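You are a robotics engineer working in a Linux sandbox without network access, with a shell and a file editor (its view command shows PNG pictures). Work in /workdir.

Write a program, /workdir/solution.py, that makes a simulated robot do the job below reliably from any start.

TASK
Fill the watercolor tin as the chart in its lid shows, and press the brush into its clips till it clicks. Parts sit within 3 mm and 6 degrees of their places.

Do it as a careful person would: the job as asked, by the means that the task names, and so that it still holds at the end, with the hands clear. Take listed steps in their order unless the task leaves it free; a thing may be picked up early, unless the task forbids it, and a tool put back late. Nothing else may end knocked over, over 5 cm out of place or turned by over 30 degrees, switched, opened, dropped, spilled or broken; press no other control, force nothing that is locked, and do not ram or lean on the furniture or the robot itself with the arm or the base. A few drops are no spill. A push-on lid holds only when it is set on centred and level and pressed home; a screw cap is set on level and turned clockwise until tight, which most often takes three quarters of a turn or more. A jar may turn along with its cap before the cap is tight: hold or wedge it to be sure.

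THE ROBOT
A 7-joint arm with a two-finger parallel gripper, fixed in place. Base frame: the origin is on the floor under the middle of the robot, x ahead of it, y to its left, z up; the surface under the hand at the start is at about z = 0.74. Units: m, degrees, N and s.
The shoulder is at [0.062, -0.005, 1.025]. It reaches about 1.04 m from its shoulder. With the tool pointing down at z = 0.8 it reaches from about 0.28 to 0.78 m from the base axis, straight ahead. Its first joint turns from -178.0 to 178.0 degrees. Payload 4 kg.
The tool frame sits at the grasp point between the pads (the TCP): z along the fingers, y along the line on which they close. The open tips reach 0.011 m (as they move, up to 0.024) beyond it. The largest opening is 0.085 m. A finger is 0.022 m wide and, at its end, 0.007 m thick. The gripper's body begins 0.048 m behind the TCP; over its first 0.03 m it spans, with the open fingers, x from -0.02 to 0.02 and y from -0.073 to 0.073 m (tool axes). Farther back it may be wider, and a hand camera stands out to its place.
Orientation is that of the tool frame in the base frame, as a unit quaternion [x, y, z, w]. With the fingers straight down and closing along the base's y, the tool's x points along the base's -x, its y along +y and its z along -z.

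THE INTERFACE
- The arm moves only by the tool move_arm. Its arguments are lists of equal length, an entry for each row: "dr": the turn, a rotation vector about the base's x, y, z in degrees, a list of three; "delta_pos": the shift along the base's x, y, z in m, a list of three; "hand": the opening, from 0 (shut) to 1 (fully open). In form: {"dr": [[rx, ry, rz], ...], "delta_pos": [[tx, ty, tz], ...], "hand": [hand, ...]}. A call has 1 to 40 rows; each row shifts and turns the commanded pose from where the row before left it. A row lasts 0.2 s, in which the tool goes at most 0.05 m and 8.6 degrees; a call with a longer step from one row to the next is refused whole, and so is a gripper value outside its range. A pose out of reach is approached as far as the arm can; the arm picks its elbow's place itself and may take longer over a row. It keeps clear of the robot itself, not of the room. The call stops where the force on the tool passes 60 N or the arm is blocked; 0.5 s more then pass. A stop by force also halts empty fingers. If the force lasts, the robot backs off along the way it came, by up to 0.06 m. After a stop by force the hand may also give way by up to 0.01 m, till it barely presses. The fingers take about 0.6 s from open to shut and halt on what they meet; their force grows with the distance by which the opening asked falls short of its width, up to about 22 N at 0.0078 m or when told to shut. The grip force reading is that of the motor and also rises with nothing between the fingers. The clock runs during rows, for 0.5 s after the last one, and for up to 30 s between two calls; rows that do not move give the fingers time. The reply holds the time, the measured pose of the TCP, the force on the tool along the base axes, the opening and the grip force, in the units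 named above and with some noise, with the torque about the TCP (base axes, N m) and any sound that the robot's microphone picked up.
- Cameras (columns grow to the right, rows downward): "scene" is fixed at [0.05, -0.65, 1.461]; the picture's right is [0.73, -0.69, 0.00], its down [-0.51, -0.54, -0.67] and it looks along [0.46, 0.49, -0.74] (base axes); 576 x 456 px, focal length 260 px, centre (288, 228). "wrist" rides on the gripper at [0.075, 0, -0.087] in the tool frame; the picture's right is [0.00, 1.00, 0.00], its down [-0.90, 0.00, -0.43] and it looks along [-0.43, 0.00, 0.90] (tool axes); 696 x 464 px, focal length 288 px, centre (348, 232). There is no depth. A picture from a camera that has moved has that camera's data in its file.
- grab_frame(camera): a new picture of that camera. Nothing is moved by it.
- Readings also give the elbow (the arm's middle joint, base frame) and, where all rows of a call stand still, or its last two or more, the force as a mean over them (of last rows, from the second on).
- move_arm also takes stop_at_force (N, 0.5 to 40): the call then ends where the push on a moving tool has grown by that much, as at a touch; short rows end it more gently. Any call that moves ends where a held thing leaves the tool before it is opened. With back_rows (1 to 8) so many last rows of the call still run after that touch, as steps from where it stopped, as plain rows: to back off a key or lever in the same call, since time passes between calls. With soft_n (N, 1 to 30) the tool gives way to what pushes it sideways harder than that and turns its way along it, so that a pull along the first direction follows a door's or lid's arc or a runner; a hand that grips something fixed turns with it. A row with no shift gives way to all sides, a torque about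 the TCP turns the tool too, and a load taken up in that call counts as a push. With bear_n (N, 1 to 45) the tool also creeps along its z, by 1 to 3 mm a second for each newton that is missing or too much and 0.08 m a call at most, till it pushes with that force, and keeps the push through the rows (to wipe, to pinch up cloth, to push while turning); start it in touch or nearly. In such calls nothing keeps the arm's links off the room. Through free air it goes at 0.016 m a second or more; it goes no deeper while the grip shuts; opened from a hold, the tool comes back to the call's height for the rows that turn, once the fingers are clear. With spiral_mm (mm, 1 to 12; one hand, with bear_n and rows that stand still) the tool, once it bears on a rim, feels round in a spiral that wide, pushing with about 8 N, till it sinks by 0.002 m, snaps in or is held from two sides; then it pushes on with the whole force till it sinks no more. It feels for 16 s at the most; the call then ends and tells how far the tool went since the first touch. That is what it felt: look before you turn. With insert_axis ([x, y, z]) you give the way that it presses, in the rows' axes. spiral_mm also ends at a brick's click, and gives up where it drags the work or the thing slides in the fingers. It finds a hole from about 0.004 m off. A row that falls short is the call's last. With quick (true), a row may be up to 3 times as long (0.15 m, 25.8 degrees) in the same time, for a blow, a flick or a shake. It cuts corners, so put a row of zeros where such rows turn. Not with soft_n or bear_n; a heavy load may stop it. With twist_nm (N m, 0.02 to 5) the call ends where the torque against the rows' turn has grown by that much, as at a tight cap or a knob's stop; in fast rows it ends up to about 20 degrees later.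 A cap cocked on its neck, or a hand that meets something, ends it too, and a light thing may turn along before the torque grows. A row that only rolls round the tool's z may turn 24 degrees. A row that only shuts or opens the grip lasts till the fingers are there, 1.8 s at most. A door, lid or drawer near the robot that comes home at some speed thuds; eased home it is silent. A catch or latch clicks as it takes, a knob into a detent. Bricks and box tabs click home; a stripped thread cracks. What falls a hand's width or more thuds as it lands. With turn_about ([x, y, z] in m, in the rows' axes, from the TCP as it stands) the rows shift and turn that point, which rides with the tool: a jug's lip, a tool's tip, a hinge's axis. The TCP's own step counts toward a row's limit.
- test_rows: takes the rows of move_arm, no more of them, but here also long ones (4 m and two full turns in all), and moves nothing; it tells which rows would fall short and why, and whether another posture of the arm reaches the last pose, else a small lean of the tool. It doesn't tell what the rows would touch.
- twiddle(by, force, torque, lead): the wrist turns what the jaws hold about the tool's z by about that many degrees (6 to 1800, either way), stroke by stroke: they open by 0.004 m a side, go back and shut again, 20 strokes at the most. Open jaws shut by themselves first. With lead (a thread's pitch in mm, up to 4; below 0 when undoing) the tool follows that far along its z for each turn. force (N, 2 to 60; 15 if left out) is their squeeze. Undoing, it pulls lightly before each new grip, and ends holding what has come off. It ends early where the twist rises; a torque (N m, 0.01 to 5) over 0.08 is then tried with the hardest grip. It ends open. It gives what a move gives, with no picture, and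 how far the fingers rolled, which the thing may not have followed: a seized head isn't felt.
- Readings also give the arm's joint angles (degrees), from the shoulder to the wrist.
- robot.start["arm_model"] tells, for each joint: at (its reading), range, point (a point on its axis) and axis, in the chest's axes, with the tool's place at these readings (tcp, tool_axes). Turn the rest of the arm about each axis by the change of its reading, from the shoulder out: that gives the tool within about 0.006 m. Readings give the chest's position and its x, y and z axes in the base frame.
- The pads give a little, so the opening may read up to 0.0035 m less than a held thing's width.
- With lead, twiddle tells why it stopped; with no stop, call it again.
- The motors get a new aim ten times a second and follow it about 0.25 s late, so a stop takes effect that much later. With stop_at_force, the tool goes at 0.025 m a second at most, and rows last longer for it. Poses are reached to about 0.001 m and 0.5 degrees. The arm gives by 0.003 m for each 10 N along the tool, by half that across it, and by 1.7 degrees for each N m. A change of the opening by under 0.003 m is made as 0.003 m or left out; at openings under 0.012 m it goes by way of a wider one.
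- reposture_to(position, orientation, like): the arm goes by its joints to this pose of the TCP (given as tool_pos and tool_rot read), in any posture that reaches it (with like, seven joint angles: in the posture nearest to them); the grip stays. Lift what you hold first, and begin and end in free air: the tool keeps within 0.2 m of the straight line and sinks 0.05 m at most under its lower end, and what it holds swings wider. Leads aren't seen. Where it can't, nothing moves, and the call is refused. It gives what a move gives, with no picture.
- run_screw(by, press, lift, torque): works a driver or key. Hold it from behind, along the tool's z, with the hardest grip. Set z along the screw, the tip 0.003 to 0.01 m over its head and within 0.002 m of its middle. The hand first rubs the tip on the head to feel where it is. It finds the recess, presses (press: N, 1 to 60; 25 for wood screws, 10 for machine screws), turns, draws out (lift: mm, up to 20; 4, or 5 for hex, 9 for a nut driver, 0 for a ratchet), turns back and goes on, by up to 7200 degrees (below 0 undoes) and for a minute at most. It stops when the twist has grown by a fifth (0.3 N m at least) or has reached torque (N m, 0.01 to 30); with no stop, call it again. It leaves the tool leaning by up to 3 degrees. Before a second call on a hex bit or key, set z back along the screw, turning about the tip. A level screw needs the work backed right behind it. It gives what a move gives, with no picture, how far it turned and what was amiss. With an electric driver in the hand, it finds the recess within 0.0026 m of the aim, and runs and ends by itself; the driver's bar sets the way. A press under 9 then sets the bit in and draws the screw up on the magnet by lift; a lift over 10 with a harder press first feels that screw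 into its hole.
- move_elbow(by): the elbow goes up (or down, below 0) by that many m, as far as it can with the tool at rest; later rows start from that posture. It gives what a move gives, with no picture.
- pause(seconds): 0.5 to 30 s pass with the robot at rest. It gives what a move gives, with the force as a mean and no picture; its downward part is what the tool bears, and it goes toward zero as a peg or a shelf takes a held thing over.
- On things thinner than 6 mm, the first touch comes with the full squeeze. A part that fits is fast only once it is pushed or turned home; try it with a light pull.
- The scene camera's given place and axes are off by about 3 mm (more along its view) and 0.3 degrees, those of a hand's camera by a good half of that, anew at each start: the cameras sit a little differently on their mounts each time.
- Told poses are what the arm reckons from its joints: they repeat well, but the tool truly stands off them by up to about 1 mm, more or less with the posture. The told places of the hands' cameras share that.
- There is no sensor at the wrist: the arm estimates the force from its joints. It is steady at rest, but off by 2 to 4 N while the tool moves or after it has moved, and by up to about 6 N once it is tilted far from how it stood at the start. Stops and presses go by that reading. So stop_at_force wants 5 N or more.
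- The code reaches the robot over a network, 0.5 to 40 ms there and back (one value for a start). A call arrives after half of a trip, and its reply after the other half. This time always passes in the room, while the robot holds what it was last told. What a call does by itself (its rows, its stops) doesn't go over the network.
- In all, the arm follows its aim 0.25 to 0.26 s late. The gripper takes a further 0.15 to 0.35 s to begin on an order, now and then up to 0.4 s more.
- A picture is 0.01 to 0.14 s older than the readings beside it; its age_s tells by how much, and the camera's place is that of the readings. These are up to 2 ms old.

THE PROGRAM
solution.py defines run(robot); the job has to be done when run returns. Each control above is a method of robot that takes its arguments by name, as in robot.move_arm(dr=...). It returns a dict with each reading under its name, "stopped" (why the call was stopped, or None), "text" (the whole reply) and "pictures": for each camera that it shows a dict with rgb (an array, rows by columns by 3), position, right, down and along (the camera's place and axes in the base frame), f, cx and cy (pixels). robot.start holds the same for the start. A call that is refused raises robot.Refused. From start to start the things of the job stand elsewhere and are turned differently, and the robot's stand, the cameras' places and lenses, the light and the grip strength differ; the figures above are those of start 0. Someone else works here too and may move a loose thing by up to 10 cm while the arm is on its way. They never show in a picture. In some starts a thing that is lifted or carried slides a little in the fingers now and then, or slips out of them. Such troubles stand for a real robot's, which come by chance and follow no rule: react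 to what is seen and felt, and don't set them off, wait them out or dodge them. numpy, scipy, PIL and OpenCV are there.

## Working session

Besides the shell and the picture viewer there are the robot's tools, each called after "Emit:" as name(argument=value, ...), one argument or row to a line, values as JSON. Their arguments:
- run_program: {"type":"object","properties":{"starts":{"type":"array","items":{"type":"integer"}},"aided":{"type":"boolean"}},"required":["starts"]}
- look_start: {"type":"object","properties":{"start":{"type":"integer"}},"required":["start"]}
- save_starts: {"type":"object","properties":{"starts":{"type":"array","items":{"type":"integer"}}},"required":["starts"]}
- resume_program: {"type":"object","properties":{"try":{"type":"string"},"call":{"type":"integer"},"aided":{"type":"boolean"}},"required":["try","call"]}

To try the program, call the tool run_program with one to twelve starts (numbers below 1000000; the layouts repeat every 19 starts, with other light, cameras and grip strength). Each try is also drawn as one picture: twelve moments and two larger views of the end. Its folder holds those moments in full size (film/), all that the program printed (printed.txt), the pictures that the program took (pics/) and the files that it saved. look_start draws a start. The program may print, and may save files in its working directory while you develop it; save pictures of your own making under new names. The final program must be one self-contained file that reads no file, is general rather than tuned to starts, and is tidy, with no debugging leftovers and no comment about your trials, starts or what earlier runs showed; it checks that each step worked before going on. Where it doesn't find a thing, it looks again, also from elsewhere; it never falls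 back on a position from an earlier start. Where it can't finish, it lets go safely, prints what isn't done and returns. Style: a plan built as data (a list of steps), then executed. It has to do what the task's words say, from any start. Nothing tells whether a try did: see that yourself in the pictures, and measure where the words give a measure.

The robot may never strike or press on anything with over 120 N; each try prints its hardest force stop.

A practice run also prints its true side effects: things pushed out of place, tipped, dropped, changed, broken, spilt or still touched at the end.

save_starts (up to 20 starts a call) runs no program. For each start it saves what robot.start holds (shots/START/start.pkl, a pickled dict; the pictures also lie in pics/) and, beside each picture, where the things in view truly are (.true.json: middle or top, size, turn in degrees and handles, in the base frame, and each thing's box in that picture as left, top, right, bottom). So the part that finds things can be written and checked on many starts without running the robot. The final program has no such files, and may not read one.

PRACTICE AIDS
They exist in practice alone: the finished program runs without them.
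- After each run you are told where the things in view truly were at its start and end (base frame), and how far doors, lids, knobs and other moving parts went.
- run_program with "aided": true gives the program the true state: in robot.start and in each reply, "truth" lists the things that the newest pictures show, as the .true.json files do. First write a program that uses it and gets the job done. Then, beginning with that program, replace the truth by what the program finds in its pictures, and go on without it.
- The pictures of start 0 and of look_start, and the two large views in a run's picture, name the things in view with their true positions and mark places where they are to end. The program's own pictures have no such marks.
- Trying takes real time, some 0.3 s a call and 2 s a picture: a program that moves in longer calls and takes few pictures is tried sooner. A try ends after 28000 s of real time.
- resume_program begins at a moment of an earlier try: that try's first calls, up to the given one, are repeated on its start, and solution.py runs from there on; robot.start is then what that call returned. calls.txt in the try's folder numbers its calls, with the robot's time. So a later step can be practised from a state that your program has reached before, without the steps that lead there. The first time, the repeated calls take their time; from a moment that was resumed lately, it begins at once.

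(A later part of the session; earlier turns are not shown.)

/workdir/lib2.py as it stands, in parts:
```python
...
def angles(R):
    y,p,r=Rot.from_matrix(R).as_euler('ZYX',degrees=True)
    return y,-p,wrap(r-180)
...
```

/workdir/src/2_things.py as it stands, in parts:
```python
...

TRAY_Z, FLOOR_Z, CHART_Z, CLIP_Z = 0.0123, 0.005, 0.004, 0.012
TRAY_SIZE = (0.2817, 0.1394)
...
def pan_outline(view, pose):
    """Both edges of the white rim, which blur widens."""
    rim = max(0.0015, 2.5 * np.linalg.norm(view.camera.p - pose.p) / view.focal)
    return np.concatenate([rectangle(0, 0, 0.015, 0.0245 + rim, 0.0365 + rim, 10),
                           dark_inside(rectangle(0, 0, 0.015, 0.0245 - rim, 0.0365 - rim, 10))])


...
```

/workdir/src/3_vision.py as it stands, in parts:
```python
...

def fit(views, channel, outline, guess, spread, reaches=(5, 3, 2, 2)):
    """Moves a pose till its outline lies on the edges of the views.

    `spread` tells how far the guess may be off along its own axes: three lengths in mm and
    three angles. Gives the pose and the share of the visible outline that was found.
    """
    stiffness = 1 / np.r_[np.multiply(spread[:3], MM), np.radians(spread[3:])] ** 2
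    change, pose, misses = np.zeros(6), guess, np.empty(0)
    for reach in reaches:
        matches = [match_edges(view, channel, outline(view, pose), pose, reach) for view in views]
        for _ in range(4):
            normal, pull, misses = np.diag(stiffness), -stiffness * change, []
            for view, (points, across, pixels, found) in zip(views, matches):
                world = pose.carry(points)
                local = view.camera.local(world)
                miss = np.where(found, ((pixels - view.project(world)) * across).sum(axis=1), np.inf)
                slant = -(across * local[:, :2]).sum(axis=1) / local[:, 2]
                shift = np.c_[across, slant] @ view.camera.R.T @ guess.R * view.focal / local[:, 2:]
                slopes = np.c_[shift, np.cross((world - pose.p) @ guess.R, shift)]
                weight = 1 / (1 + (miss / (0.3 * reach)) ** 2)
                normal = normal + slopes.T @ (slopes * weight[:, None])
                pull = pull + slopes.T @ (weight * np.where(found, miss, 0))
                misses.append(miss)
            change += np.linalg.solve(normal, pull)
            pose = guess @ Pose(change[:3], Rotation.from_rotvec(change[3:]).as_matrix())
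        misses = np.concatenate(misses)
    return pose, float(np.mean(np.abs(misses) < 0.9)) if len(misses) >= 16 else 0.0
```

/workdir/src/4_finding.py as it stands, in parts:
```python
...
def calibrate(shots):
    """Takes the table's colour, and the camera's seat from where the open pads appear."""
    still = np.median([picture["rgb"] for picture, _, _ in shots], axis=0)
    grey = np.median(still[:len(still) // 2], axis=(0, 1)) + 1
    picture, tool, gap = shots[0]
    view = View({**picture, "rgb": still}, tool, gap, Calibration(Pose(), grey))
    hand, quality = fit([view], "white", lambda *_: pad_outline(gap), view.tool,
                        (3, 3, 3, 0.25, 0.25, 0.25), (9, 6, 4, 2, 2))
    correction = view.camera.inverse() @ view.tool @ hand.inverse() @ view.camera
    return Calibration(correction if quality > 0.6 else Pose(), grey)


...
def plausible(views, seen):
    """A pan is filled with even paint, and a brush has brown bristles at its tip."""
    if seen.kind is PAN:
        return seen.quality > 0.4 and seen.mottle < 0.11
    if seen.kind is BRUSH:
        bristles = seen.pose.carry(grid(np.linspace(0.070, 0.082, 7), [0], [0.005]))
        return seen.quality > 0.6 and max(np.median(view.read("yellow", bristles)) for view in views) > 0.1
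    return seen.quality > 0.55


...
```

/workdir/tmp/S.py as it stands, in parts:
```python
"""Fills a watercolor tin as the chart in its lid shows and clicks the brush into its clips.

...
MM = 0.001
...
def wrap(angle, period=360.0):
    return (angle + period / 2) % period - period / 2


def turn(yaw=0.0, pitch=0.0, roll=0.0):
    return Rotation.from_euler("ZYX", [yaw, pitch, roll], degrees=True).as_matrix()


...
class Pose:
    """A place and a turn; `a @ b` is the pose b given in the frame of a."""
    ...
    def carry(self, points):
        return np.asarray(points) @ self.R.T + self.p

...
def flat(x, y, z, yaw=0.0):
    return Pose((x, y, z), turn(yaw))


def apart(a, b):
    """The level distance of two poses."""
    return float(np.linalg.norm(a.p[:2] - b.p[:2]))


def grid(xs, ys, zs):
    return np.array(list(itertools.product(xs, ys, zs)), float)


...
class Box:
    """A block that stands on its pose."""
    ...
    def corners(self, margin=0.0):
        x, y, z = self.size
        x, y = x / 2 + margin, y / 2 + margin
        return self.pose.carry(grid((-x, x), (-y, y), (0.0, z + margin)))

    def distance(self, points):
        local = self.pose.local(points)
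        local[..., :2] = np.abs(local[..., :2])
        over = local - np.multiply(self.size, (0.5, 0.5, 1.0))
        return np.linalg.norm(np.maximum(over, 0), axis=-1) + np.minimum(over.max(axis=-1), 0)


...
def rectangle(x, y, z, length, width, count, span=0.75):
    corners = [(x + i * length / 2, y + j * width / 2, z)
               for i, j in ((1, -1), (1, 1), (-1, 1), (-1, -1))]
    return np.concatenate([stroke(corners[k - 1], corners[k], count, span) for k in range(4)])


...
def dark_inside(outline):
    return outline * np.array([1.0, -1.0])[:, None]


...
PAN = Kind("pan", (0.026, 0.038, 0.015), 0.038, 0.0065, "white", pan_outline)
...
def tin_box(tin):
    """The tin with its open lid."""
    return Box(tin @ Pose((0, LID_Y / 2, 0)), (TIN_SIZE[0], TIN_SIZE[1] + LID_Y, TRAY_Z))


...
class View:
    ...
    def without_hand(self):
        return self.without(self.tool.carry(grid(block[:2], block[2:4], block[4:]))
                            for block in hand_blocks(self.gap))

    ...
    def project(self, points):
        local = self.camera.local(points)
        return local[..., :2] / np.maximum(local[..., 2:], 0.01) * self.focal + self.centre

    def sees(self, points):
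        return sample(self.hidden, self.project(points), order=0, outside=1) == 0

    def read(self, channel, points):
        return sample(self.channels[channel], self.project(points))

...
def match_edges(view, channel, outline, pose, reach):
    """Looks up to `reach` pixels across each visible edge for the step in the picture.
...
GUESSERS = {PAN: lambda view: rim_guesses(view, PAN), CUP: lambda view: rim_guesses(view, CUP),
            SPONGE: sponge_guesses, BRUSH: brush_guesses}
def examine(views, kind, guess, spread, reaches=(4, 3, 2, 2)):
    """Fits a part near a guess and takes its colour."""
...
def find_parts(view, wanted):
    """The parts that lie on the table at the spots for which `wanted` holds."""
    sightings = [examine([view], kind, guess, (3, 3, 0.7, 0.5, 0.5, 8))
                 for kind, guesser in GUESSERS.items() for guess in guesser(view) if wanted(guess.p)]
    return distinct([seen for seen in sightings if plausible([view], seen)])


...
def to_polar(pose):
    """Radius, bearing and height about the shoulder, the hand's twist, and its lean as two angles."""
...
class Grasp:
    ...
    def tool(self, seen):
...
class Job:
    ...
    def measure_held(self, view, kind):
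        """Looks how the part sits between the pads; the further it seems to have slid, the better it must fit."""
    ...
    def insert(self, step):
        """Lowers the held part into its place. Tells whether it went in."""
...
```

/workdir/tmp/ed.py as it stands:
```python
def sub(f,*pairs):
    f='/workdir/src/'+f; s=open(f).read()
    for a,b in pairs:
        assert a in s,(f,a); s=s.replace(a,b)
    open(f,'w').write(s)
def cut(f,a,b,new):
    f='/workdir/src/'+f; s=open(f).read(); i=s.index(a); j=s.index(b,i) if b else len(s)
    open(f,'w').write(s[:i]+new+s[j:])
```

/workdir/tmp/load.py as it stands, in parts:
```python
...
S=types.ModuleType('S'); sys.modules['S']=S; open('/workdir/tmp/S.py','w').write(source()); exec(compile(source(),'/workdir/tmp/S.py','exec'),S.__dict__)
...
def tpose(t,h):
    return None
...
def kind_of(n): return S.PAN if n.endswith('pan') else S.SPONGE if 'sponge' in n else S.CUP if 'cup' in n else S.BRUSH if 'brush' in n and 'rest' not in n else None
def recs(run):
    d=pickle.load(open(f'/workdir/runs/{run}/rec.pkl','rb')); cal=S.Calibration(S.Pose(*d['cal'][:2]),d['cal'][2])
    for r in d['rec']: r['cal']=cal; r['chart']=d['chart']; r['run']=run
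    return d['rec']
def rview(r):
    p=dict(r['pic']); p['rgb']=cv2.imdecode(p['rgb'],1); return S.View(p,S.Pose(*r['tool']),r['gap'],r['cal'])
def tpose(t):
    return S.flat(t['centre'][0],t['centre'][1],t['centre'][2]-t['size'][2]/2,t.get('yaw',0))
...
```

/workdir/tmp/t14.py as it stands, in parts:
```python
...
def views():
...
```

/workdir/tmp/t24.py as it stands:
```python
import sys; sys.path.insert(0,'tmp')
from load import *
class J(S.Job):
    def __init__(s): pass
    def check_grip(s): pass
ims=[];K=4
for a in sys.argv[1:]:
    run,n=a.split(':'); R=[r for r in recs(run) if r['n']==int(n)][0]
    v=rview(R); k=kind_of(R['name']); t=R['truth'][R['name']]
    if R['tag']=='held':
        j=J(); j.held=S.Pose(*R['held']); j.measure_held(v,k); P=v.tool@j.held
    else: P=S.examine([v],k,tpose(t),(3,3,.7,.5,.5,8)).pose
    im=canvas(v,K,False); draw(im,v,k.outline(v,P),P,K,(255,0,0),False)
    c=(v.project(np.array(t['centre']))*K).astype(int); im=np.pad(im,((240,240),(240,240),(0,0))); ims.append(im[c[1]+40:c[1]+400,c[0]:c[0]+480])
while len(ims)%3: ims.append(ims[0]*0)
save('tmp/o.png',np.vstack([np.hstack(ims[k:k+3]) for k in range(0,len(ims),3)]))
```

View /workdir/tmp/o.png

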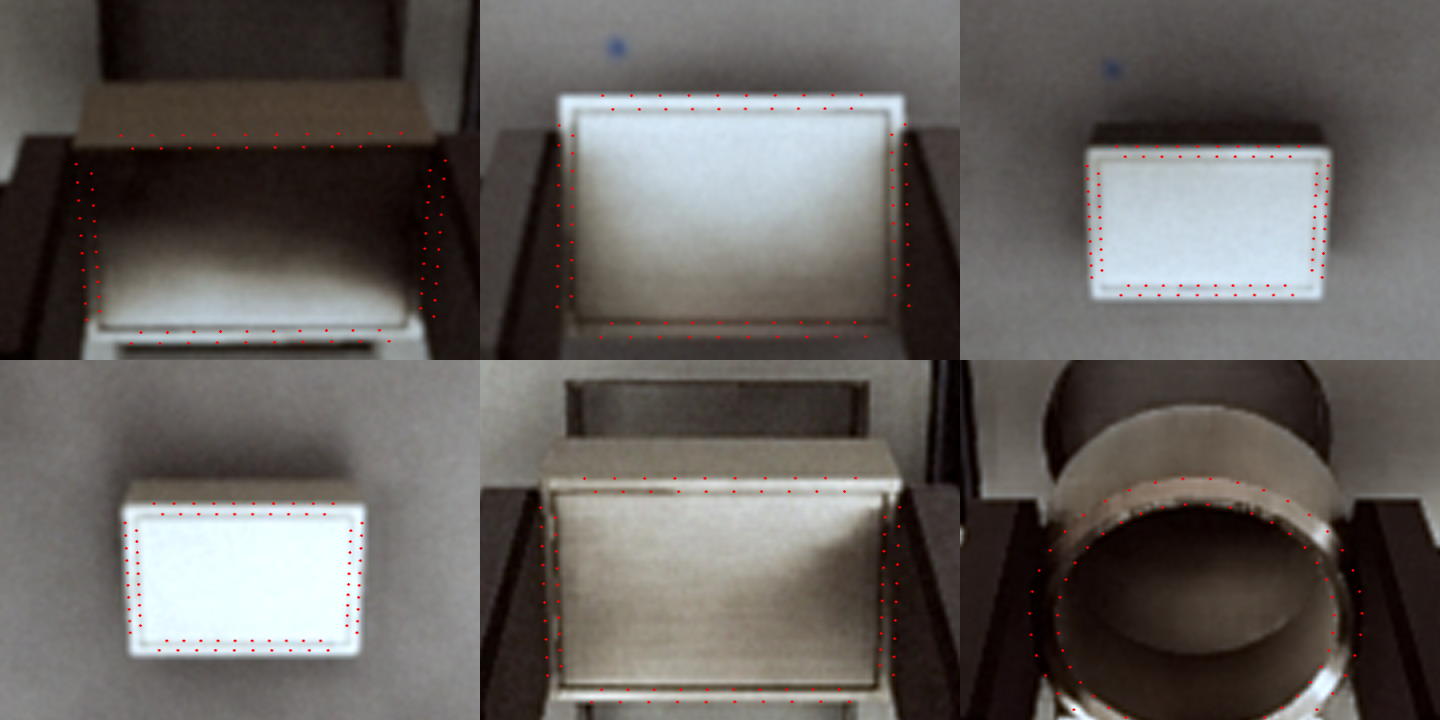

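```bash
cd /workdir && L() { sed -e "s/move_arm STOP stopped in \(row [0-9]*\): the force on the tool changed by as much as was asked; the commanded pose now lies on the row's line, as far along as the tool got None/F \1/" -e 's/watercolor //' $1; }; L runs/012_start28/log.txt | grep -n -E "SETBACK|joints|== teal|== yellow l|== white|STRAY|survey_tin" | cut -c1-160 | sed -n 5,60p | awk 'NR<45'; L runs/012_start28/log.txt | grep -A8 -m1 "== teal" | cut -c1-200; L runs/012_start30/log.txt | grep -B4 -A3 "not between" | cut -c1-200;  L runs/012_start23/log.txt | grep -B3 -A3 "== red" | cut -c1-200; cat runs/012*/log.txt | grep -E "in_place . \w+ False|END" | cut -c1-200
```

```text
25:[70 t114 p32] == white pan
36:[90 t149 p42]   SETBACK it does not stay where it is seen
37:[92 t151 p42] == white pan
45:[105 t176 p48]   SETBACK the arm fell short
46:[107 t178 p48] == white pan
57:[127 t212 p58]   SETBACK it does not stay where it is seen
116:[259 t380 p86] == teal pan
122:[266 t389 p87]   SETBACK the arm was stopped: stopped in row 3: the held thing left the tool; the commanded pose is now the measured one
123:[268 t391 p87] == teal pan
125:[280 t402 p93]   survey_tin [596.3 168.2 740. ] [-90.2   0.    0. ] 6
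126:[280 t402 p93]   STRAY BAD (array([717.4, 325.3, 761.2]), 22, 4, 0.53, True) truth ([0.721, 0.335, 0.747], -157.0, 0) cpu 36
131:[285 t443 p93]   SETBACK it is not between the fingers
132:[287 t446 p93] == teal pan
134:[299 t457 p99]   survey_tin [596.6 168.2 740. ] [-90.2   0.    0. ] 6
135:[299 t457 p99]   STRAY BAD (array([717.9, 326.3, 760. ]), -158, 4, 0.51, True) truth ([0.721, 0.335, 0.747], -157.0, 0) cpu 34
140:[305 t499 p99]   SETBACK it is not between the fingers
141:[307 t501 p99] == teal pan
143:[319 t513 p105]   survey_tin [596.5 168.  740. ] [-90.2   0.    0. ] 6
144:[319 t513 p105]   STRAY BAD (array([717.7, 325.5, 760.7]), 22, 4, 0.5, True) truth ([0.721, 0.335, 0.747], -157.0, 0) cpu 34
149:[324 t554 p105]   SETBACK it is not between the fingers
150:[326 t557 p105] == teal pan
152:[338 t568 p111]   survey_tin [596.5 168.1 740. ] [-90.2   0.    0. ] 6
153:[338 t568 p111]   STRAY BAD (array([717.7, 326.1, 760.2]), 22, 4, 0.54, True) truth ([0.721, 0.335, 0.747], -157.0, 0) cpu 35
158:[343 t609 p111]   SETBACK it is not between the fingers
198:[444 t736 p129] == yellow lifting sponge
201:[447 t743 p130]     joints [51.6, 33.7, 7.8, 112.9, 20.7, -12.3, -21.8] [0.2099, 0.18, 1.3741]
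204:[451 t748 p132]     joints [51.2, 33.6, 7.0, 112.7, 18.5, -11.7, -19.8] [0.2111, 0.179, 1.3748]
207:[455 t753 p134]     joints [50.9, 33.7, 6.4, 112.6, 16.6, -11.5, -17.8] [0.212, 0.178, 1.3741]
210:[459 t758 p136]     joints [51.2, 33.6, 7.1, 112.9, 18.6, -12.1, -19.8] [0.2109, 0.1789, 1.3749]
212:[462 t761 p138]   SETBACK it does not stay where it is seen
213:[464 t764 p138] == yellow lifting sponge
215:[465 t766 p138]     joints [50.6, 33.7, 6.3, 112.9, 16.9, -12.0, -17.9] [0.212, 0.177, 1.3751]
221:[475 t780 p140]     joints [57.9, 49.5, 24.7, 103.2, 8.2, -7.7, -35.9] [0.236, 0.269, 1.296]
223:[477 t781 p141]     joints [59.3, 51.6, 26.3, 104.1, 6.8, -10.8, -36.3] [0.2339, 0.2819, 1.2839]
224:[478 t783 p141]     joints [59.4, 54.2, 26.3, 104.0, 5.9, -13.1, -36.5] [0.2399, 0.292, 1.269]
226:[479 t784 p141]     joints [59.4, 54.2, 26.3, 104.0, 5.9, -13.1, -36.5] [0.2399, 0.292, 1.269]
227:[480 t785 p141]     joints [58.9, 45.1, 25.7, 103.7, 7.8, -4.7, -34.3] [0.2201, 0.254, 1.32]
243:[534 t847 p155]   survey_tin [596.5 168.2 740. ] [-90.2   0.    0. ] 6
258:[534 t847 p155] == white pan
268:[552 t880 p164]   SETBACK it does not stay where it is seen
269:[554 t882 p164] == white pan
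281:[582 t921 p171] == teal pan
296:[629 t980 p183]   survey_tin [596.5 168.1 740. ] [-90.2   0.    0. ] 6
319:[668 t1024 p191]   survey_tin [596.5 168.2 740. ] [-90.1   0.    0. ] 6
[259 t380 p86] == teal pan
[259 t380 p86]   grasp [90, 0, -6, 0, 0, 0.006] r 0.742 room 6.2 cpu 0.0
[261 t381 p87]   seen [722.  334.7 747.8] 15.8 q 0.65 truth ([0.721, 0.336, 0.747], -164.0, 0) mis 0.07
[261 t381 p87]   grasp [90, 0, -6, 0, 0, 0.006] r 0.742 room 5.2 cpu 0.0
[264 t386 p87]   lower -0.5 drift [-0.3  0.3] F 0.0
[266 t389 p87]     move_arm STOP stopped in row 3: the held thing left the tool; the commanded pose is now the measured one None [0.9, 2.1, 0.4] [0.7195, 0.3343, 0.8018]
[266 t389 p87]   SETBACK the arm was stopped: stopped in row 3: the held thing left the tool; the commanded pose is now the measured one
[268 t391 p87] == teal pan
[268 t391 p87]   SEARCH [0.72243106 0.33476882 0.77334581]
[106 t147 p27]   grasp [0, 0, 0, 0, 0, 0.006] r 0.598 room 30.4 cpu 0.0
[108 t149 p28]   seen [661.2 -22.9 748. ] 31.8 q 0.97 truth ([0.662, -0.023, 0.747], 32.0, 0) mis 0.06
[108 t149 p28]   grasp [0, 0, 0, 0, 0, 0.006] r 0.599 room 31.5 cpu 0.0
[112 t154 p28]   lower -0.4 drift [ 0.5 -0.2] F 0.7
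[113 t156 p28]   SETBACK it is not between the fingers
[115 t158 p28] == red pan
[115 t158 p28]   SEARCH [ 0.66024297 -0.02229544  0.7477087 ]
[117 t160 p29]   grasp [0, 0, 0, 0, 0, 0.006] r 0.558 room 5.4 cpu 0.0
[858 t1006 p164]   held change [ 0.1 -0.   0.1] [-0.  -0.2  0. ] gap 0.0381 mid [651.6 293.4 781. ] truth ([0.652, 0.294, 0.781], 91.0, 2)
[860 t1010 p164]   lower 1.1 drift [ 1.2 -0.6] F 0.8
[865 t1013 p166]   in_place 2 pan True [-0.1 -0.2  1.6] [ 0.1 -1.3  1.1] q 1.0 mis 0.05 truth ([0.654, 0.294, 0.753], 91.0, 0) orange
[865 t1013 p166] == red pan
[865 t1013 p166]   grasp [180, 0, 0, 0, 0, 0.006] r 0.688 room 47.3 cpu 0.0
[867 t1018 p167]   seen [521.6 507.8 748.5] 146.9 q 1.0 truth ([0.521, 0.508, 0.747], -33.0, 0) mis 0.06
[867 t1018 p167]   grasp [180, 0, 0, 0, 0, 0.006] r 0.689 room 47.0 cpu 0.0
[871 t1024 p167]   lower -0.3 drift [-0.1 -0. ] F 0.9
[872 t1025 p167]   SETBACK it is not between the fingers
[874 t1028 p167] == red pan
[874 t1028 p167]   SEARCH [0.5207402  0.5078723  0.74765725]
[876 t1031 p168]   grasp [180, 0, 0, 0, 0, 0.006] r 0.647 room 88.6 cpu 0.0
[878 t1035 p169]   seen [464.7 501.9 748.4] 146.3 q 1.0 truth ([0.464, 0.503, 0.747], -34.0, 0) mis 0.03
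[388 t496 p91] END cpu 25 tin q [0.7   0.717 0.83 ]
[1140 t1371 p222]   in_place 6 pan False [-2.7  0.5 -2.2] [-0.1  3.4  0.6] q 0.17 mis 0.17 truth ([0.465, 0.324, 0.747], -82.0, 0) white 
[1140 t1371 p222]   in_place 6 pan False [-3.1  1.1 -4.6] [ 2.3 13.5 -0.1] q 0.21 mis 0.27 truth ([0.359, 0.299, 0.747], 175.0, 0) yellow
[1282 t1542 p281]   in_place 6 pan False [-0.7  0.3 -1.3] [-0.1  7.9 -0.6] q 0.2 mis 0.27 truth ([0.359, 0.299, 0.747], 175.0, 0) yellow
[1426 t1716 p337]   in_place 6 pan False [ 1.5 -0.5  0.6] [-0.6  2.3  1.1] q 0.24 mis 0.27 truth ([0.359, 0.299, 0.747], 175.0, 0) yellow
[1548 t1865 p393]   in_place 6 pan False [ 1.4 -0.7  0.8] [-0.3  2.   1.1] q 0.24 mis 0.26 truth ([0.359, 0.299, 0.747], 175.0, 0) yellow
[1548 t1865 p393] END cpu 135 tin q [0.43 0.45 0.53]
[443 t539 p100] END cpu 27 tin q [0.54 0.6  0.75]
[534 t847 p155]   in_place 6 pan False [-2.6  1.2 -1.8] [-0.5  2.5  0.2] q 0.17 mis 0.25 truth ([0.554, -0.133, 0.747], 78.0, 0) white 
[534 t847 p155]   in_place 6 pan False [1.5 0.6 2.1] [-0.7  1.1  0.6] q 0.3 mis 0.5 truth ([0.721, 0.335, 0.747], -157.0, 0) teal w
[668 t1024 p191] END cpu 200 tin q [0.61 0.63 0.73]
[449 t578 p99] END cpu 27 tin q [0.63  0.798 0.92 ]
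[474 t599 p132]   in_place 6 pan False [-1.7  0.4 -4.8] [0.2 3.8 1.5] q 0.21 mis 0.8 truth ([0.801, -0.239, 0.747], 77.0, 0) orange
[596 t748 p188]   in_place 6 pan False [-1.2  0.1 -4.1] [-0.3  2.1  3. ] q 0.21 mis 0.78 truth ([0.801, -0.239, 0.747], 77.0, 0) orange
[744 t925 p246]   in_place 6 pan False [-1.4  0.  -4.1] [-0.1  3.1  2. ] q 0.23 mis 0.79 truth ([0.801, -0.239, 0.747], 77.0, 0) orange
[864 t1078 p301]   in_place 6 pan False [-1.2 -0.  -3.7] [0.3 2.4 2.5] q 0.22 mis 0.76 truth ([0.801, -0.239, 0.747], 77.0, 0) orange
[864 t1078 p301] END cpu 101 tin q [0.66   0.7845 0.9   ]
```

```bash
cd /workdir/tmp && cat > t25.py <<'E'
from load import *
import sys,os
from multiprocessing import Pool
def work(run):
    out=[]; R=recs(run); done={}
    for r in R:
        if r['tag'] not in('approach','search_from','search') or not r['truth'] or 'watercolor tin' not in r['truth'] and 0: continue
        key=(r['name'],r['tag'],tuple(np.round(r['tool'][0],2)))
        if key in done: continue
        done[key]=1
        v=rview(r).without_hand(); tin=S.tin_box(S.Pose(*r['tin']))
        F=S.find_parts(v,lambda p: tin.distance(p)>0 and S.to_polar(S.Pose(p))[0]<1.0)
        used=set()
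        for n,t in r['truth'].items():
            k=kind_of(n)
            if not k or t['tilt']>15 or t['centre'][2]>0.756 or tin.distance(np.array(t['centre']))<0: continue
            P=tpose(t) if k is not S.BRUSH else S.flat(*t['centre'][:2],t['centre'][2]-.005,t['yaw'])
            m=[s for s in F if s.kind is k and np.linalg.norm(s.middle-t['centre'])<0.006]
            used|={id(s) for s in m}
            vis=v.sees(S.Box(P,k.size).corners(0.003)).all()
            if not vis: continue
            tg=n==r['name']; F0=S.turn(v.tool.yaw)
            if m: out.append((run,r['n'],n,k.name,tg,1,m[0].quality,m[0].mottle,*((m[0].middle-t['centre'])@F0*1000),S.wrap(m[0].pose.yaw-t['yaw'],180)))
            else:
                s=S.examine([v],k,P,(3,3,.7,.5,.5,8)); g=[x for x in S.GUESSERS[k](v) if S.apart(x,P)<0.01]
                out.append((run,r['n'],n,k.name,tg,0,s.quality,s.mottle,len(g),np.linalg.norm(v.camera.p-P.p),0,0))
        for s in F:
            if id(s) not in used: out.append((run,r['n'],'FALSE',s.kind.name,False,-1,s.quality,s.mottle,*s.middle,min([np.linalg.norm(s.middle-t['centre']) for t in r['truth'].values()])))
    return out
runs=[os.path.basename(r) for a in sys.argv[1:] for r in sorted(glob.glob('/workdir/runs/'+a)) if os.path.exists(r+'/rec.pkl')]
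O=sum(Pool(2).map(work,runs),[])
for k in ('pan','sponge','cup','brush'):
    for tg in (True,False):
        for white in ((0,1) if k=='pan' else (0,)):
            A=[o for o in O if o[3]==k and o[4]==tg and o[5]>=0 and o[2].startswith('white')==white]; G=np.array([o[6:] for o in A if o[5]==1])
            if len(G): print(k,'white'*white,'target'*tg,len(G),'/',len(A),'q pct',np.percentile(G[:,0],[0,10,50]).round(2),'mottle',np.percentile(G[:,1],[90,100]).round(2),'err',G[:,2:].mean(0).round(1),G[:,2:].std(0).round(1))
for o in O:
    if o[5]==0 and o[4] or o[5]<0: print(o[0],o[1],o[2][:12],o[3],np.round(o[6:],3))
E
time python3 t25.py '012*' 010_start19 010_start2[1-4]
```

```text
pan  target 80 / 86 q pct [0.61 0.78 1.  ] mottle [0.08 0.1 ] err [ 0.1 -0.   1.2  0. ] [0.7 0.5 0.4 0.4]
pan white target 11 / 14 q pct [0.41 0.41 0.62] mottle [0.03 0.03] err [-0.  -0.2  1.3  0.2] [0.6 0.5 0.1 0.4]
pan   51 / 61 q pct [0.64 0.8  0.96] mottle [0.05 0.06] err [ 0.3 -0.2  1.2  0. ] [0.8 0.7 0.4 0.3]
pan white  5 / 10 q pct [0.5  0.55 0.64] mottle [0.01 0.01] err [ 0.4 -0.2  1.4 -0.1] [0.9 0.4 0.5 0.4]
sponge  target 8 / 9 q pct [0.6  0.67 0.73] mottle [0.15 0.17] err [-0.   0.   0.3  0.1] [0.9 0.5 0.2 0.4]
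sponge   7 / 8 q pct [0.64 0.69 0.77] mottle [0.13 0.14] err [ 0.7 -0.3 -0.   0.4] [1.  0.6 0.4 0.3]
cup  target 8 / 8 q pct [0.61 0.74 0.95] mottle [0.3  0.32] err [-0.1  0.2  0.1 17.8] [ 0.4  0.6  0.  48.3]
cup   4 / 4 q pct [0.71 0.77 0.93] mottle [0.24 0.26] err [0.2 0.4 0.1 8. ] [ 0.8  0.3  0.  59. ]
brush  target 6 / 6 q pct [0.93 0.94 0.98] mottle [0.32 0.35] err [-0.2  0.2 -0.   0. ] [0.9 0.5 0.3 0.3]
brush   6 / 9 q pct [0.8  0.81 0.96] mottle [0.4  0.41] err [-0.3  0.2  0.1  0.1] [0.8 1.3 0.2 0.4]
012_start23 109 yellow water pan [1.    0.119 1.    0.205 0.    0.   ]
012_start23 311 yellow water pan [1.    0.141 1.    0.203 0.    0.   ]
012_start26 16 white waterc pan [0.375 0.034 1.    0.202 0.    0.   ]
012_start28 14 white waterc pan [0.338 0.012 1.    0.205 0.    0.   ]
012_start28 20 white waterc pan [0.25  0.01  1.    0.205 0.    0.   ]
012_start28 59 yellow water pan [0.725 0.118 1.    0.205 0.    0.   ]
012_start28 130 yellow lifti sponge [ 0.417  0.12  12.     0.215  0.     0.   ]
012_start31 25 orange water pan [1.    0.173 1.    0.207 0.    0.   ]
012_start31 206 orange water pan [1.    0.173 1.    0.208 0.    0.   ]
012_start31 238 orange water pan [1.    0.169 1.    0.208 0.    0.   ]
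real	0m22.827s
user	0m37.542s
sys	0m1.144s
```

```bash
cd /workdir/tmp && cat > t26.py <<'E'
from load import *
import sys,os
runs=[os.path.basename(r) for a in sys.argv[1:] for r in sorted(glob.glob('/workdir/runs/'+a)) if os.path.exists(r+'/rec.pkl')]
D={}
for run in runs:
    done={}
    for r in recs(run):
        if r['tag']!='approach' or not r['truth'] or (r['name'],tuple(np.round(r['tool'][0],2))) in done: continue
        done[r['name'],tuple(np.round(r['tool'][0],2))]=1
        v=rview(r).without_hand()
        for n,t in r['truth'].items():
            if kind_of(n) is not S.PAN or t['tilt']>3 or t['centre'][2]>0.749: continue
            P=S.flat(*t['centre'][:2],0.7405,t['yaw'])
            if not v.sees(S.Box(P,S.PAN.size).corners(0.003)).all(): continue
            res=[]
            for o,sg in((S.rectangle(0,0,.015,.026,.038,10),1),(S.dark_inside(S.rectangle(0,0,.015,.023,.035,10)),-1)):
                pts,ac,px,f=S.match_edges(v,'white',o,P,3)
                m=np.where(f,((px-v.project(P.carry(pts)))*ac).sum(1),np.nan)
                if len(m)<40: res=None;break
                side=np.nanmedian(m.reshape(4,10),1)*-sg
                res+=[(side[0]+side[2])/2,(side[1]+side[3])/2,f.mean()]
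            if res:
                top=P.carry(S.grid(np.linspace(-0.008,0.008,5),np.linspace(-0.013,0.013,7),[.015]))
                rim=P.carry(S.rectangle(0,0,.015,.0245,.0365,10)[:,0])
                D.setdefault((n.split()[0],run if n.startswith('white') else ''),[]).append(res+[np.median(v.read('white',top)),np.median(v.read('white',rim)),np.linalg.norm(v.camera.p-P.p)])
for k in sorted(D): e=np.array(D[k]); print(k,len(e),np.nanmean(e,0).round(2),np.nanstd(e,0).round(2)[[0,1,3,4,6,7]])
E
python3 t26.py '012*' 010_start19 010_start2[1-4] 2>&1 | grep -v -i warn; cd ..; python3 tmp/t24.py 012_start28:130 012_start28:87 012_start23:109 012_start28:59 012_start21:68 012_start31:25
```

```text
  side=np.nanmedian(m.reshape(4,10),1)*-sg
  for k in sorted(D): e=np.array(D[k]); print(k,len(e),np.nanmean(e,0).round(2),np.nanstd(e,0).round(2)[[0,1,3,4,6,7]])
  var = nanvar(a, axis=axis, dtype=dtype, out=out, ddof=ddof,
('black', '') 17 [ 0.56  0.72  0.97 -0.37 -0.38  0.98 -0.52  0.47  0.22] [0.7  0.18 0.31 0.28 0.14 0.14]
('blue', '') 13 [ 0.94  0.68  0.98 -0.25 -0.31  1.   -0.32  0.37  0.21] [0.23 0.87 0.28 0.24 0.16 0.12]
('brown', '') 16 [ 0.85  0.85  0.97 -0.31 -0.36  1.   -0.49  0.41  0.22] [0.12 0.18 0.31 0.3  0.2  0.12]
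('green', '') 16 [ 0.76  0.92  0.98 -0.16 -0.27  1.   -0.25  0.36  0.22] [0.68 0.19 0.27 0.32 0.17 0.16]
('grey', '') 10 [0.92 0.89 1.   0.13 0.11 1.   0.09 0.35 0.21] [0.19 0.16 0.24 0.22 0.15 0.14]
('orange', '') 9 [ 0.79  0.85  0.94 -0.08 -0.16  0.96 -0.27  0.36  0.21] [0.14 0.18 0.23 0.2  0.15 0.16]
('pink', '') 12 [0.83 0.52 0.97 0.3  0.23 0.96 0.35 0.47 0.2 ] [0.16 0.92 0.23 0.22 0.07 0.13]
('purple', '') 8 [ 0.83  0.91  1.   -0.19 -0.21  1.   -0.15  0.42  0.21] [0.14 0.19 0.27 0.24 0.15 0.12]
('red', '') 10 [ 0.73  0.79  0.98 -0.29 -0.3   1.   -0.47  0.45  0.21] [0.15 0.21 0.29 0.34 0.18 0.1 ]
('teal', '') 15 [ 0.87  0.9   0.98 -0.08 -0.1   1.   -0.2   0.44  0.21] [0.28 0.27 0.32 0.26 0.17 0.09]
('white', '012_start21') 2 [0.89 0.81 1.    nan  nan 0.09 0.66 0.57 0.21] [0.   0.05  nan  nan 0.03 0.02]
('white', '012_start23') 9 [0.6  0.57 1.   0.71 0.89 0.54 0.54 0.46 0.21] [0.09 0.11 0.17 0.1  0.04 0.05]
('white', '012_start26') 2 [0.84 1.   1.    nan  nan 0.   0.46 0.29 0.21] [0.04 0.1   nan  nan 0.03 0.06]
('white', '012_start28') 3 [0.91 1.03 1.    nan  nan 0.   0.64 0.53 0.21] [0.15 0.13  nan  nan 0.02 0.04]
('white', '012_start30') 2 [0.75 0.8  1.   0.54 0.6  0.52 0.64 0.57 0.2 ] [0.1  0.08 0.08 0.04 0.04 0.04]
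('white', '012_start31') 1 [0.76 0.81 1.   0.71  nan 0.28 0.54 0.4  0.21] [ 0.  0.  0. nan  0.  0.]
('yellow', '') 10 [ 0.78  0.74  1.    0.12  0.07  1.   -0.01  0.38  0.21] [0.18 0.18 0.36 0.42 0.24 0.12]
```

View /workdir/tmp/o.png

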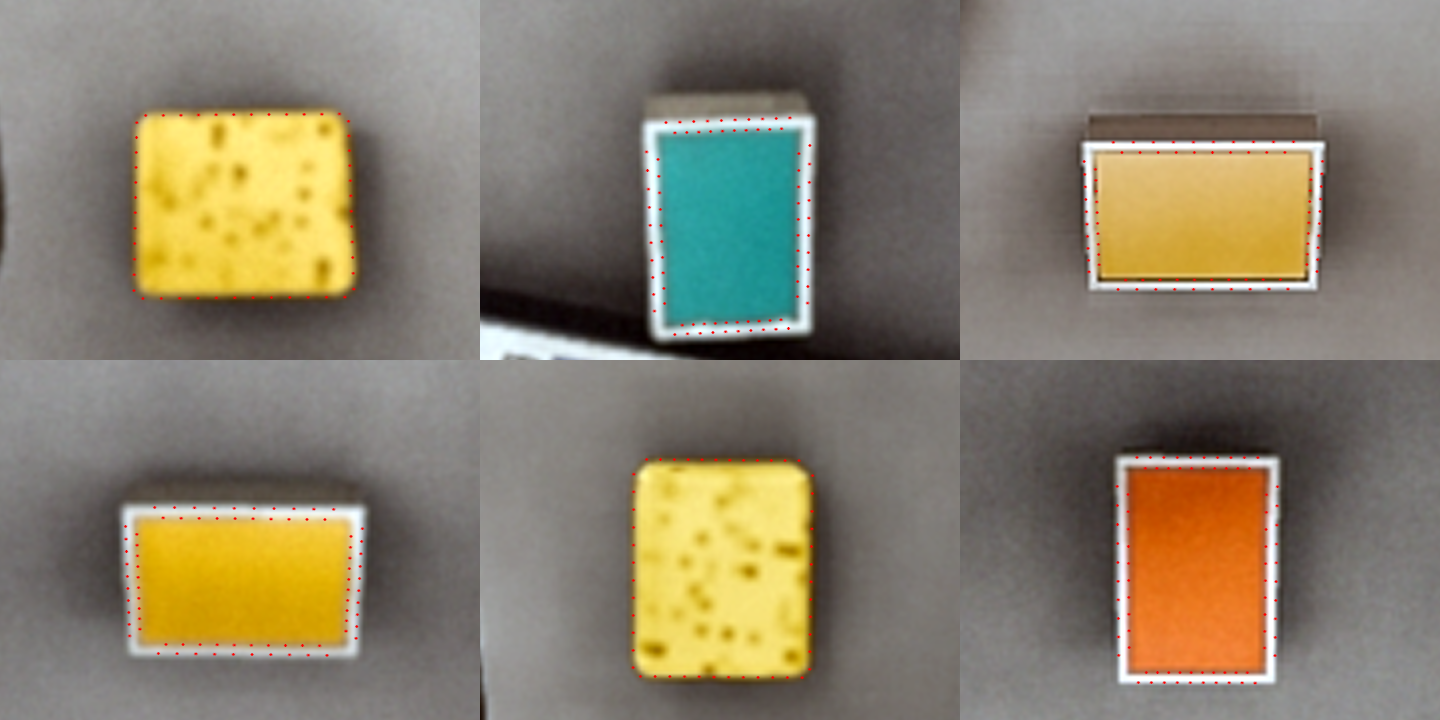

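```bash
cd /workdir && cp -r src tmp/src_v12 && python3 - <<'E'
import sys; sys.path.insert(0,'tmp')
from ed import *
cut('3_vision.py','def fit(',None,'''def fit(views, channel, outline, guess, spread, reaches=(5, 3, 2, 2), bloom=0.3):
    """Moves a pose till its outline lies on the edges of the views.

    `spread` tells how far the guess may be off along its own axes: three lengths in mm and
    three angles. `bloom` tells by how many pixels bright areas may look wider than they are.
    Gives the pose and the share of the visible outline that was found.
    """
    stiffness = 1 / np.r_[np.multiply(spread[:3], MM), np.radians(spread[3:]), bloom] ** 2
    change, pose, misses = np.zeros(7), guess, np.empty(0)
    for reach in reaches:
        matches = [match_edges(view, channel, outline(view, pose), pose, reach) for view in views]
        for _ in range(4):
            normal, pull, misses = np.diag(stiffness), -stiffness * change, []
            for view, (points, across, pixels, found) in zip(views, matches):
                world = pose.carry(points)
                local = view.camera.local(world)
                miss = np.where(found, ((pixels - view.project(world)) * across).sum(axis=1) - change[6], np.inf)
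                slant = -(across * local[:, :2]).sum(axis=1) / local[:, 2]
                shift = np.c_[across, slant] @ view.camera.R.T @ guess.R * view.focal / local[:, 2:]
                slopes = np.c_[shift, np.cross((world - pose.p) @ guess.R, shift), np.ones(len(world))]
                weight = 1 / (1 + (miss / (0.3 * reach)) ** 2)
                normal = normal + slopes.T @ (slopes * weight[:, None])
                pull = pull + slopes.T @ (weight * np.where(found, miss, 0))
                misses.append(miss)
            change += np.linalg.solve(normal, pull)
            pose = guess @ Pose(change[:3], Rotation.from_rotvec(change[3:6]).as_matrix())
        misses = np.concatenate(misses)
    return pose, float(np.mean(np.abs(misses) < 0.9)) if len(misses) >= 16 else 0.0
''')
sub('4_finding.py',("(3, 3, 3, 0.25, 0.25, 0.25), (9, 6, 4, 2, 2))","(3, 3, 3, 0.25, 0.25, 0.25), (9, 6, 4, 2, 2), bloom=0.001)"),
("return seen.quality > 0.4 and seen.mottle < 0.11","return seen.quality > (0.4 if seen.mottle < 0.11 else 0.7)"))
E
cd tmp; python3 t25.py '012*' 010_start19 010_start2[1-4];  python3 t23.py '012*' 010_start19 010_start2[1-4] | grep -v "^  "
```

```text
pan  target 86 / 86 q pct [0.82 1.   1.  ] mottle [0.09 0.17] err [ 0.2 -0.   1.5 -0. ] [0.7 0.5 0.2 0.3]
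pan white target 14 / 14 q pct [0.5  0.5  0.56] mottle [0.03 0.03] err [-0.2 -0.2  1.1  0.2] [0.5 0.5 0.2 0.2]
pan   51 / 61 q pct [0.82 0.96 1.  ] mottle [0.05 0.06] err [ 0.3 -0.2  1.4  0. ] [0.8 0.7 0.4 0.3]
pan white  5 / 10 q pct [0.5  0.51 0.61] mottle [0.01 0.01] err [ 0.4 -0.1  1.4 -0.2] [0.9 0.5 0.6 0.3]
sponge  target 9 / 9 q pct [0.73 0.75 0.81] mottle [0.15 0.17] err [-0.2 -0.   0.2  0.2] [0.8 0.4 0.2 0.3]
sponge   7 / 8 q pct [0.64 0.69 0.77] mottle [0.13 0.14] err [ 0.7 -0.3  0.   0.3] [1.  0.6 0.2 0.3]
cup  target 8 / 8 q pct [0.91 0.95 0.98] mottle [0.3  0.32] err [-0.2  0.2  0.1 18.4] [ 0.4  0.6  0.1 48.8]
cup   4 / 4 q pct [0.91 0.93 0.99] mottle [0.24 0.25] err [0.1 0.4 0.1 7.9] [ 0.7  0.3  0.2 57.1]
brush  target 6 / 6 q pct [0.92 0.92 0.96] mottle [0.32 0.35] err [-0.2  0.2  0.   0. ] [0.9 0.5 0.2 0.3]
brush   6 / 9 q pct [0.82 0.84 0.95] mottle [0.4  0.41] err [-0.3  0.2  0.1  0.1] [0.8 1.3 0.2 0.4]
012_start31 14 FALSE brush [ 0.627  0.282  0.6   -0.692  0.754  0.212]
012_start21 12 MEDIAN prior,held,tin,rel,low,drift [-0.  -0.   0.6 -0.2 -0.   0.9 -0.1  0.2  0.4 -0.  -0.3  0.5  1.3 -0.2 -0. ]
012_start23 12 MEDIAN prior,held,tin,rel,low,drift [ 0.1 -0.3  1.3 -0.1 -0.2  0.9 -0.5 -0.1  0.4  0.3 -0.3  0.5  2.4 -0.1 -0.3]
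012_start26 12 MEDIAN prior,held,tin,rel,low,drift [ 0.  -1.   0.6 -0.8 -0.9 -0.5 -0.2 -1.  -0.4 -0.6  0.1 -0.2  0.7 -0.4 -0.1]
012_start28 12 MEDIAN prior,held,tin,rel,low,drift [-0.3 -0.2  0.6 -0.3 -0.2  0.9 -0.7 -0.   0.2  0.3 -0.2  0.7  1.2 -0.2  0. ]
012_start30 12 MEDIAN prior,held,tin,rel,low,drift [-0.6  0.1  1.4 -1.1  0.2  0.4 -0.2  0.7  0.3 -0.9 -0.6 -0.   0.8 -0.6 -0.1]
012_start31 11 MEDIAN prior,held,tin,rel,low,drift [ 0.   0.3  1.1 -0.5  0.3  1.2  0.6  0.4  0.4 -1.  -0.1  0.8  1.3 -0.3  0.2]
010_start19 12 MEDIAN prior,held,tin,rel,low,drift [ 0.4  0.1  1.5  0.4  0.1  1.5  0.2 -0.1  0.6  0.1  0.4  0.9  1.2 -0.3  0. ]
010_start21 12 MEDIAN prior,held,tin,rel,low,drift [ 0.1  0.   0.7  0.1  0.   0.9  0.1  0.1  0.3  0.1 -0.1  0.5  1.2 -0.3 -0.2]
010_start22 12 MEDIAN prior,held,tin,rel,low,drift [ 0.2 -0.1  1.2 -0.  -0.1  0.7  0.4  0.5  0.2  0.  -0.8  0.7  1.  -0.2  0. ]
010_start23 11 MEDIAN prior,held,tin,rel,low,drift [-0.3 -0.1  1.3 -0.2 -0.1  1.1 -0.  -0.5  0.4 -0.1  0.4  0.6  1.  -0.3 -0. ]
010_start24 12 MEDIAN prior,held,tin,rel,low,drift [ 0.   0.   1.2  0.1  0.   0.9  0.4  0.1  0.2 -0.5 -0.2  0.5  1.3 -0.1 -0.2]
[-0.01 -0.07  1.14 -0.17 -0.06  0.86 -0.07  0.16  0.34 -0.1  -0.14  0.52  1.2  -0.27 -0.03] [0.5  0.43 0.9  0.6  0.44 0.72 0.46 0.6  0.31 0.66 0.54 0.62 1.28 0.42 0.29]
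```

```bash
cd /workdir && python3 - <<'E'
import sys; sys.path.insert(0,'tmp')
from ed import *
sub('2_things.py',("""    return np.concatenate([rectangle(0, 0, 0.015, 0.0245 + rim, 0.0365 + rim, 10),
                           dark_inside(rectangle(0, 0, 0.015, 0.0245 - rim, 0.0365 - rim, 10))])""",
"""    return np.concatenate([rectangle(0, 0, 0.015, 0.0246 + rim, 0.0366 + rim, 10),
                           dark_inside(rectangle(0, 0, 0.015, 0.0246 - rim, 0.0366 - rim, 10))])"""),
("0.0123, 0.005, 0.004, 0.012","0.0123, 0.0053, 0.004, 0.012"))
sub('4_finding.py',("return seen.quality > 0.6 and max(","return seen.quality > 0.65 and max("))
E
cd tmp; cat > t27.py <<'E'
from load import *
import sys,os
from multiprocessing import Pool
class J(S.Job):
    def __init__(s): pass
    def check_grip(s): pass
def work(run):
    out=[]; last=None
    for r in recs(run):
        if r['tag']!='held' or not r['truth'] or r['name'] not in r['truth']: continue
        k=kind_of(r['name']); t=r['truth'][r['name']]
        if (r['name'],r['n']-1)==last and run=='012_start23': last=(r['name'],r['n']); continue
        last=(r['name'],r['n'])
        v=rview(r); j=J(); a=j.held=S.Pose(*r['held']); j.measure_held(v,k)
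        mid=(0,0,k.size[2]/2); T=v.tool.local(t['centre'])
        e0=(a.carry(mid)-T)*1000; e1=(j.held.carry(mid)-T)*1000
        if np.abs(e0).max()>20: continue
        ch=S.Rotation.from_matrix(j.held.R@a.R.T).as_euler('ZYX',degrees=True)
        q=S.examine([v],k,v.tool@j.held,(.1,.1,.1,.1,.1,.1),(2,)).quality; q0=S.examine([v],k,v.tool@a,(.4,.2,.4,.1,.1,.1),(3,2,)).quality
        out.append((run,r['n'],r['name'],k.name,np.r_[e0,e1,ch[1],q0,q,t['tilt'],(v.tool@j.held).tilt,(v.tool@a).tilt]))
    return out
runs=[os.path.basename(r) for a in sys.argv[1:] for r in sorted(glob.glob('/workdir/runs/'+a)) if os.path.exists(r+'/rec.pkl')]
O=sum(Pool(2).map(work,runs),[])
for k in ('pan','sponge','cup','brush'):
    e=np.array([o[4] for o in O if o[3]==k]); print(k,len(e),'med',np.median(e,0).round(2),'std',e.std(0).round(2)[:7],'q',np.percentile(e[:,8],[0,5,20]).round(2))
    m=np.median(e,0)
    for o in O:
        if o[3]==k and (np.abs(o[4][:6]-m[:6])[[0,3]].max()>1.4 or np.abs(o[4][:6]-m[:6]).max()>2.2 or o[4][8]<0.55): print('   ',o[0][:3],o[0][9:],o[1],o[2][:6],'prior',o[4][:3].round(1),'fit',o[4][3:6].round(1),'pitch',o[4][6].round(1),'q',o[4][7:9].round(2),'tilt true/fit/prior',o[4][9:].round())
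E
python3 t27.py '012*' 010_start19 010_start2[1-4]
```

```text
pan 183 med [-0.02  0.13 -1.07 -0.18  0.11 -0.68 -0.58  0.88  0.96  0.    0.69  0.22] std [0.74 0.5  1.01 0.77 0.51 0.83 0.84] q [0.42 0.66 0.81]
    012 23 18 white  prior [ 0.8  0.2 -0.8] fit [ 1.5  0.2 -2.3] pitch -0.7 q [0.52 0.69] tilt true/fit/prior [0. 1. 0.]
    012 23 188 teal w prior [ 0.2  0.3 -4.3] fit [ 0.3  0.2 -1.5] pitch 0.1 q [0.35 1.  ] tilt true/fit/prior [1. 0. 0.]
    012 23 196 brown  prior [ 0.7  0.1 -3.5] fit [ 0.1  0.1 -1.2] pitch -0.7 q [0.71 0.96] tilt true/fit/prior [1. 1. 0.]
    012 26 21 white  prior [ 1.8  1.3 -2.4] fit [ 2.2  1.7 -3.7] pitch -2.3 q [0.25 0.48] tilt true/fit/prior [0. 2. 0.]
    012 26 22 white  prior [ 2.4  1.  -4. ] fit [ 2.5  1.2 -4.1] pitch 0.0 q [0.46 0.49] tilt true/fit/prior [3. 0. 0.]
    012 26 23 white  prior [ 3.   2.1 -4.2] fit [ 3.7  2.5 -5.3] pitch 0.2 q [0.46 0.46] tilt true/fit/prior [2. 1. 1.]
    012 26 24 white  prior [ 3.9  2.1 -5.2] fit [ 2.6  2.  -0.8] pitch 4.4 q [0.36 0.42] tilt true/fit/prior [3. 4. 0.]
    012 26 41 red wa prior [-1.1  1.1  1.2] fit [-1.   1.1  1.1] pitch -0.2 q [0.74 0.75] tilt true/fit/prior [2. 0. 0.]
    012 26 50 purple prior [-0.5  1.1 -0.9] fit [-1.9  1.   0.9] pitch -0.7 q [0.66 0.76] tilt true/fit/prior [0. 1. 1.]
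    012 28 84 blue w prior [-0.3  0.2 -3.3] fit [ 0.3  0.2 -1. ] pitch -0.3 q [0.28 0.96] tilt true/fit/prior [0. 0. 0.]
    012 28 169 white  prior [-0.3  0.  -3.4] fit [-0.3  0.1 -1.3] pitch 2.0 q [0.39 0.65] tilt true/fit/prior [1. 2. 0.]
    012 30 21 yellow prior [-1.   0.  -1.7] fit [-1.7 -0.  -0.4] pitch -1.7 q [0.71 0.78] tilt true/fit/prior [1. 1. 0.]
    012 30 31 red wa prior [-1.  -0.1 -0.7] fit [-1.6 -0.1  0.3] pitch -1.4 q [0.74 0.75] tilt true/fit/prior [0. 1. 0.]
    012 30 55 green  prior [-0.7 -0.3 -1. ] fit [-1.6 -0.3  0.3] pitch -1.0 q [0.76 0.82] tilt true/fit/prior [0. 1. 0.]
    012 31 112 black  prior [ 3.8  0.1 -0.5] fit [ 0.   0.1 -1.1] pitch 0.0 q [0.6  0.95] tilt true/fit/prior [1. 0. 0.]
    010 19 21 orange prior [ 1.4 -0.4 -3.8] fit [ 0.6 -0.4 -1.6] pitch -0.6 q [0.82 0.92] tilt true/fit/prior [0. 1. 0.]
    010 19 26 red wa prior [-0.7  0.2 -4. ] fit [-0.2  0.2 -1.5] pitch 0.3 q [0.26 1.  ] tilt true/fit/prior [1. 0. 0.]
    010 19 43 green  prior [ 0.8  0.1 -4. ] fit [ 0.9  0.1 -1.3] pitch 1.4 q [0.51 1.  ] tilt true/fit/prior [2. 1. 0.]
    010 22 21 orange prior [ 0.4  0.  -3.8] fit [ 0.1 -0.  -0.5] pitch -0.0 q [0.26 1.  ] tilt true/fit/prior [1. 0. 0.]
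    010 23 44 teal w prior [ 1.4 -0.7 -1.4] fit [ 1.6 -0.5 -1.1] pitch 0.2 q [0.71 0.92] tilt true/fit/prior [5. 0. 0.]
    010 24 39 blue w prior [-0.4  0.5 -4.4] fit [-0.   0.5 -1. ] pitch 1.3 q [0.24 1.  ] tilt true/fit/prior [2. 1. 0.]
    010 24 43 teal w prior [ 1.2  0.  -3.3] fit [ 0.8  0.  -0.8] pitch -1.0 q [0.76 1.  ] tilt true/fit/prior [1. 1. 0.]
    010 24 57 black  prior [ 0.1  0.2 -3.3] fit [ 0.2  0.2 -1. ] pitch 0.3 q [0.82 0.94] tilt true/fit/prior [0. 0. 0.]
sponge 24 med [-0.43 -0.05 -0.77 -0.57 -0.09  0.58  0.77  0.69  0.78  0.    0.97  0.24] std [4.45 0.37 3.82 4.5  0.4  4.09 2.64] q [0.05 0.15 0.69]
    012 30 75 yellow prior [-1.3 -0.  -1.6] fit [ 0.9 -0.2 -3.1] pitch 8.1 q [0.57 0.75] tilt true/fit/prior [1. 8. 0.]
    012 30 76 yellow prior [ 1.  -0.1 -3.2] fit [ 0.8 -0.1 -3.3] pitch -0.0 q [0.72 0.73] tilt true/fit/prior [5. 0. 0.]
    012 30 77 yellow prior [ 1.4 -0.7 -2.9] fit [ 2.3 -0.7 -5. ] pitch 8.0 q [0.61 0.72] tilt true/fit/prior [0. 8. 0.]
    010 19 55 yellow prior [ 1.2  0.1 -0. ] fit [ 1.7  0.2 -1.1] pitch 0.8 q [0.95 0.95] tilt true/fit/prior [1. 1. 0.]
    010 21 97 yellow prior [-7.   0.2  8.6] fit [-6.7  0.2 11.9] pitch 0.7 q [0.09 0.5 ] tilt true/fit/prior [21.  1.  0.]
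    010 22 57 yellow prior [-1.2 -0.1  0.4] fit [-2.  -0.1  2.7] pitch -1.7 q [0.88 0.9 ] tilt true/fit/prior [0. 2. 0.]
    010 23 93 yellow prior [ 9.2 -0.3  9.4] fit [ 9.2 -0.3  9.4] pitch 0.0 q [0.05 0.05] tilt true/fit/prior [28.  0.  0.]
    010 24 60 yellow prior [-1.  -0.4 -3.1] fit [ 0.1 -0.5  0.3] pitch 2.3 q [0.38 0.84] tilt true/fit/prior [0. 2. 0.]
    010 24 76 yellow prior [-18.7  -0.1  11.7] fit [-18.7  -0.1  11.7] pitch 0.0 q [0.1  0.09] tilt true/fit/prior [6. 0. 0.]
cup 13 med [-0.22 -0.28 -0.44 -0.57 -0.27 -0.44 -0.73  0.71  0.74  0.    0.76  0.19] std [0.52 0.42 1.03 0.74 0.44 0.61 0.6 ] q [0.59 0.6  0.68]
    012 30 81 small  prior [-0.4 -0.9 -3.6] fit [-0.9 -1.  -1.2] pitch 0.2 q [0.48 0.74] tilt true/fit/prior [1. 0. 0.]
    010 24 84 small  prior [ 0.7 -0.5  0. ] fit [ 1.  -0.5 -0.8] pitch -0.1 q [0.68 0.69] tilt true/fit/prior [0. 0. 0.]
brush 16 med [-0.37 -0.06 -0.19  0.01 -0.13 -0.36 -0.38  0.82  0.88 14.    0.79  0.3 ] std [1.77 0.41 2.03 0.91 0.37 0.88 0.62] q [0.8  0.82 0.88]
    012 21 85 waterc prior [ 1.5 -0.5  0.4] fit [ 0.5 -0.4 -0.5] pitch -0.6 q [0.82 0.95] tilt true/fit/prior [13.  1.  0.]
    010 23 127 waterc prior [-3.8  0.1  3.8] fit [-0.  -0.1  0.1] pitch -0.9 q [0.77 0.92] tilt true/fit/prior [16.  1.  1.]
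    010 23 130 waterc prior [-3.   0.5  3.8] fit [-3.3  0.5  2.1] pitch -0.6 q [0.62 0.83] tilt true/fit/prior [19.  1.  0.]
    010 23 133 waterc prior [-4.  -0.2  4.1] fit [-0.4 -0.3  0.4] pitch -0.9 q [0.75 0.88] tilt true/fit/prior [16.  1.  0.]
    010 23 136 waterc prior [-3.3  0.3  3.6] fit [ 0.2  0.2 -0.2] pitch -1.0 q [0.78 0.93] tilt true/fit/prior [15.  1.  0.]
    010 23 139 waterc prior [-3.9  0.6  3.7] fit [-0.4  0.5 -0.3] pitch -1.0 q [0.58 0.92] tilt true/fit/prior [19.  1.  0.]
```

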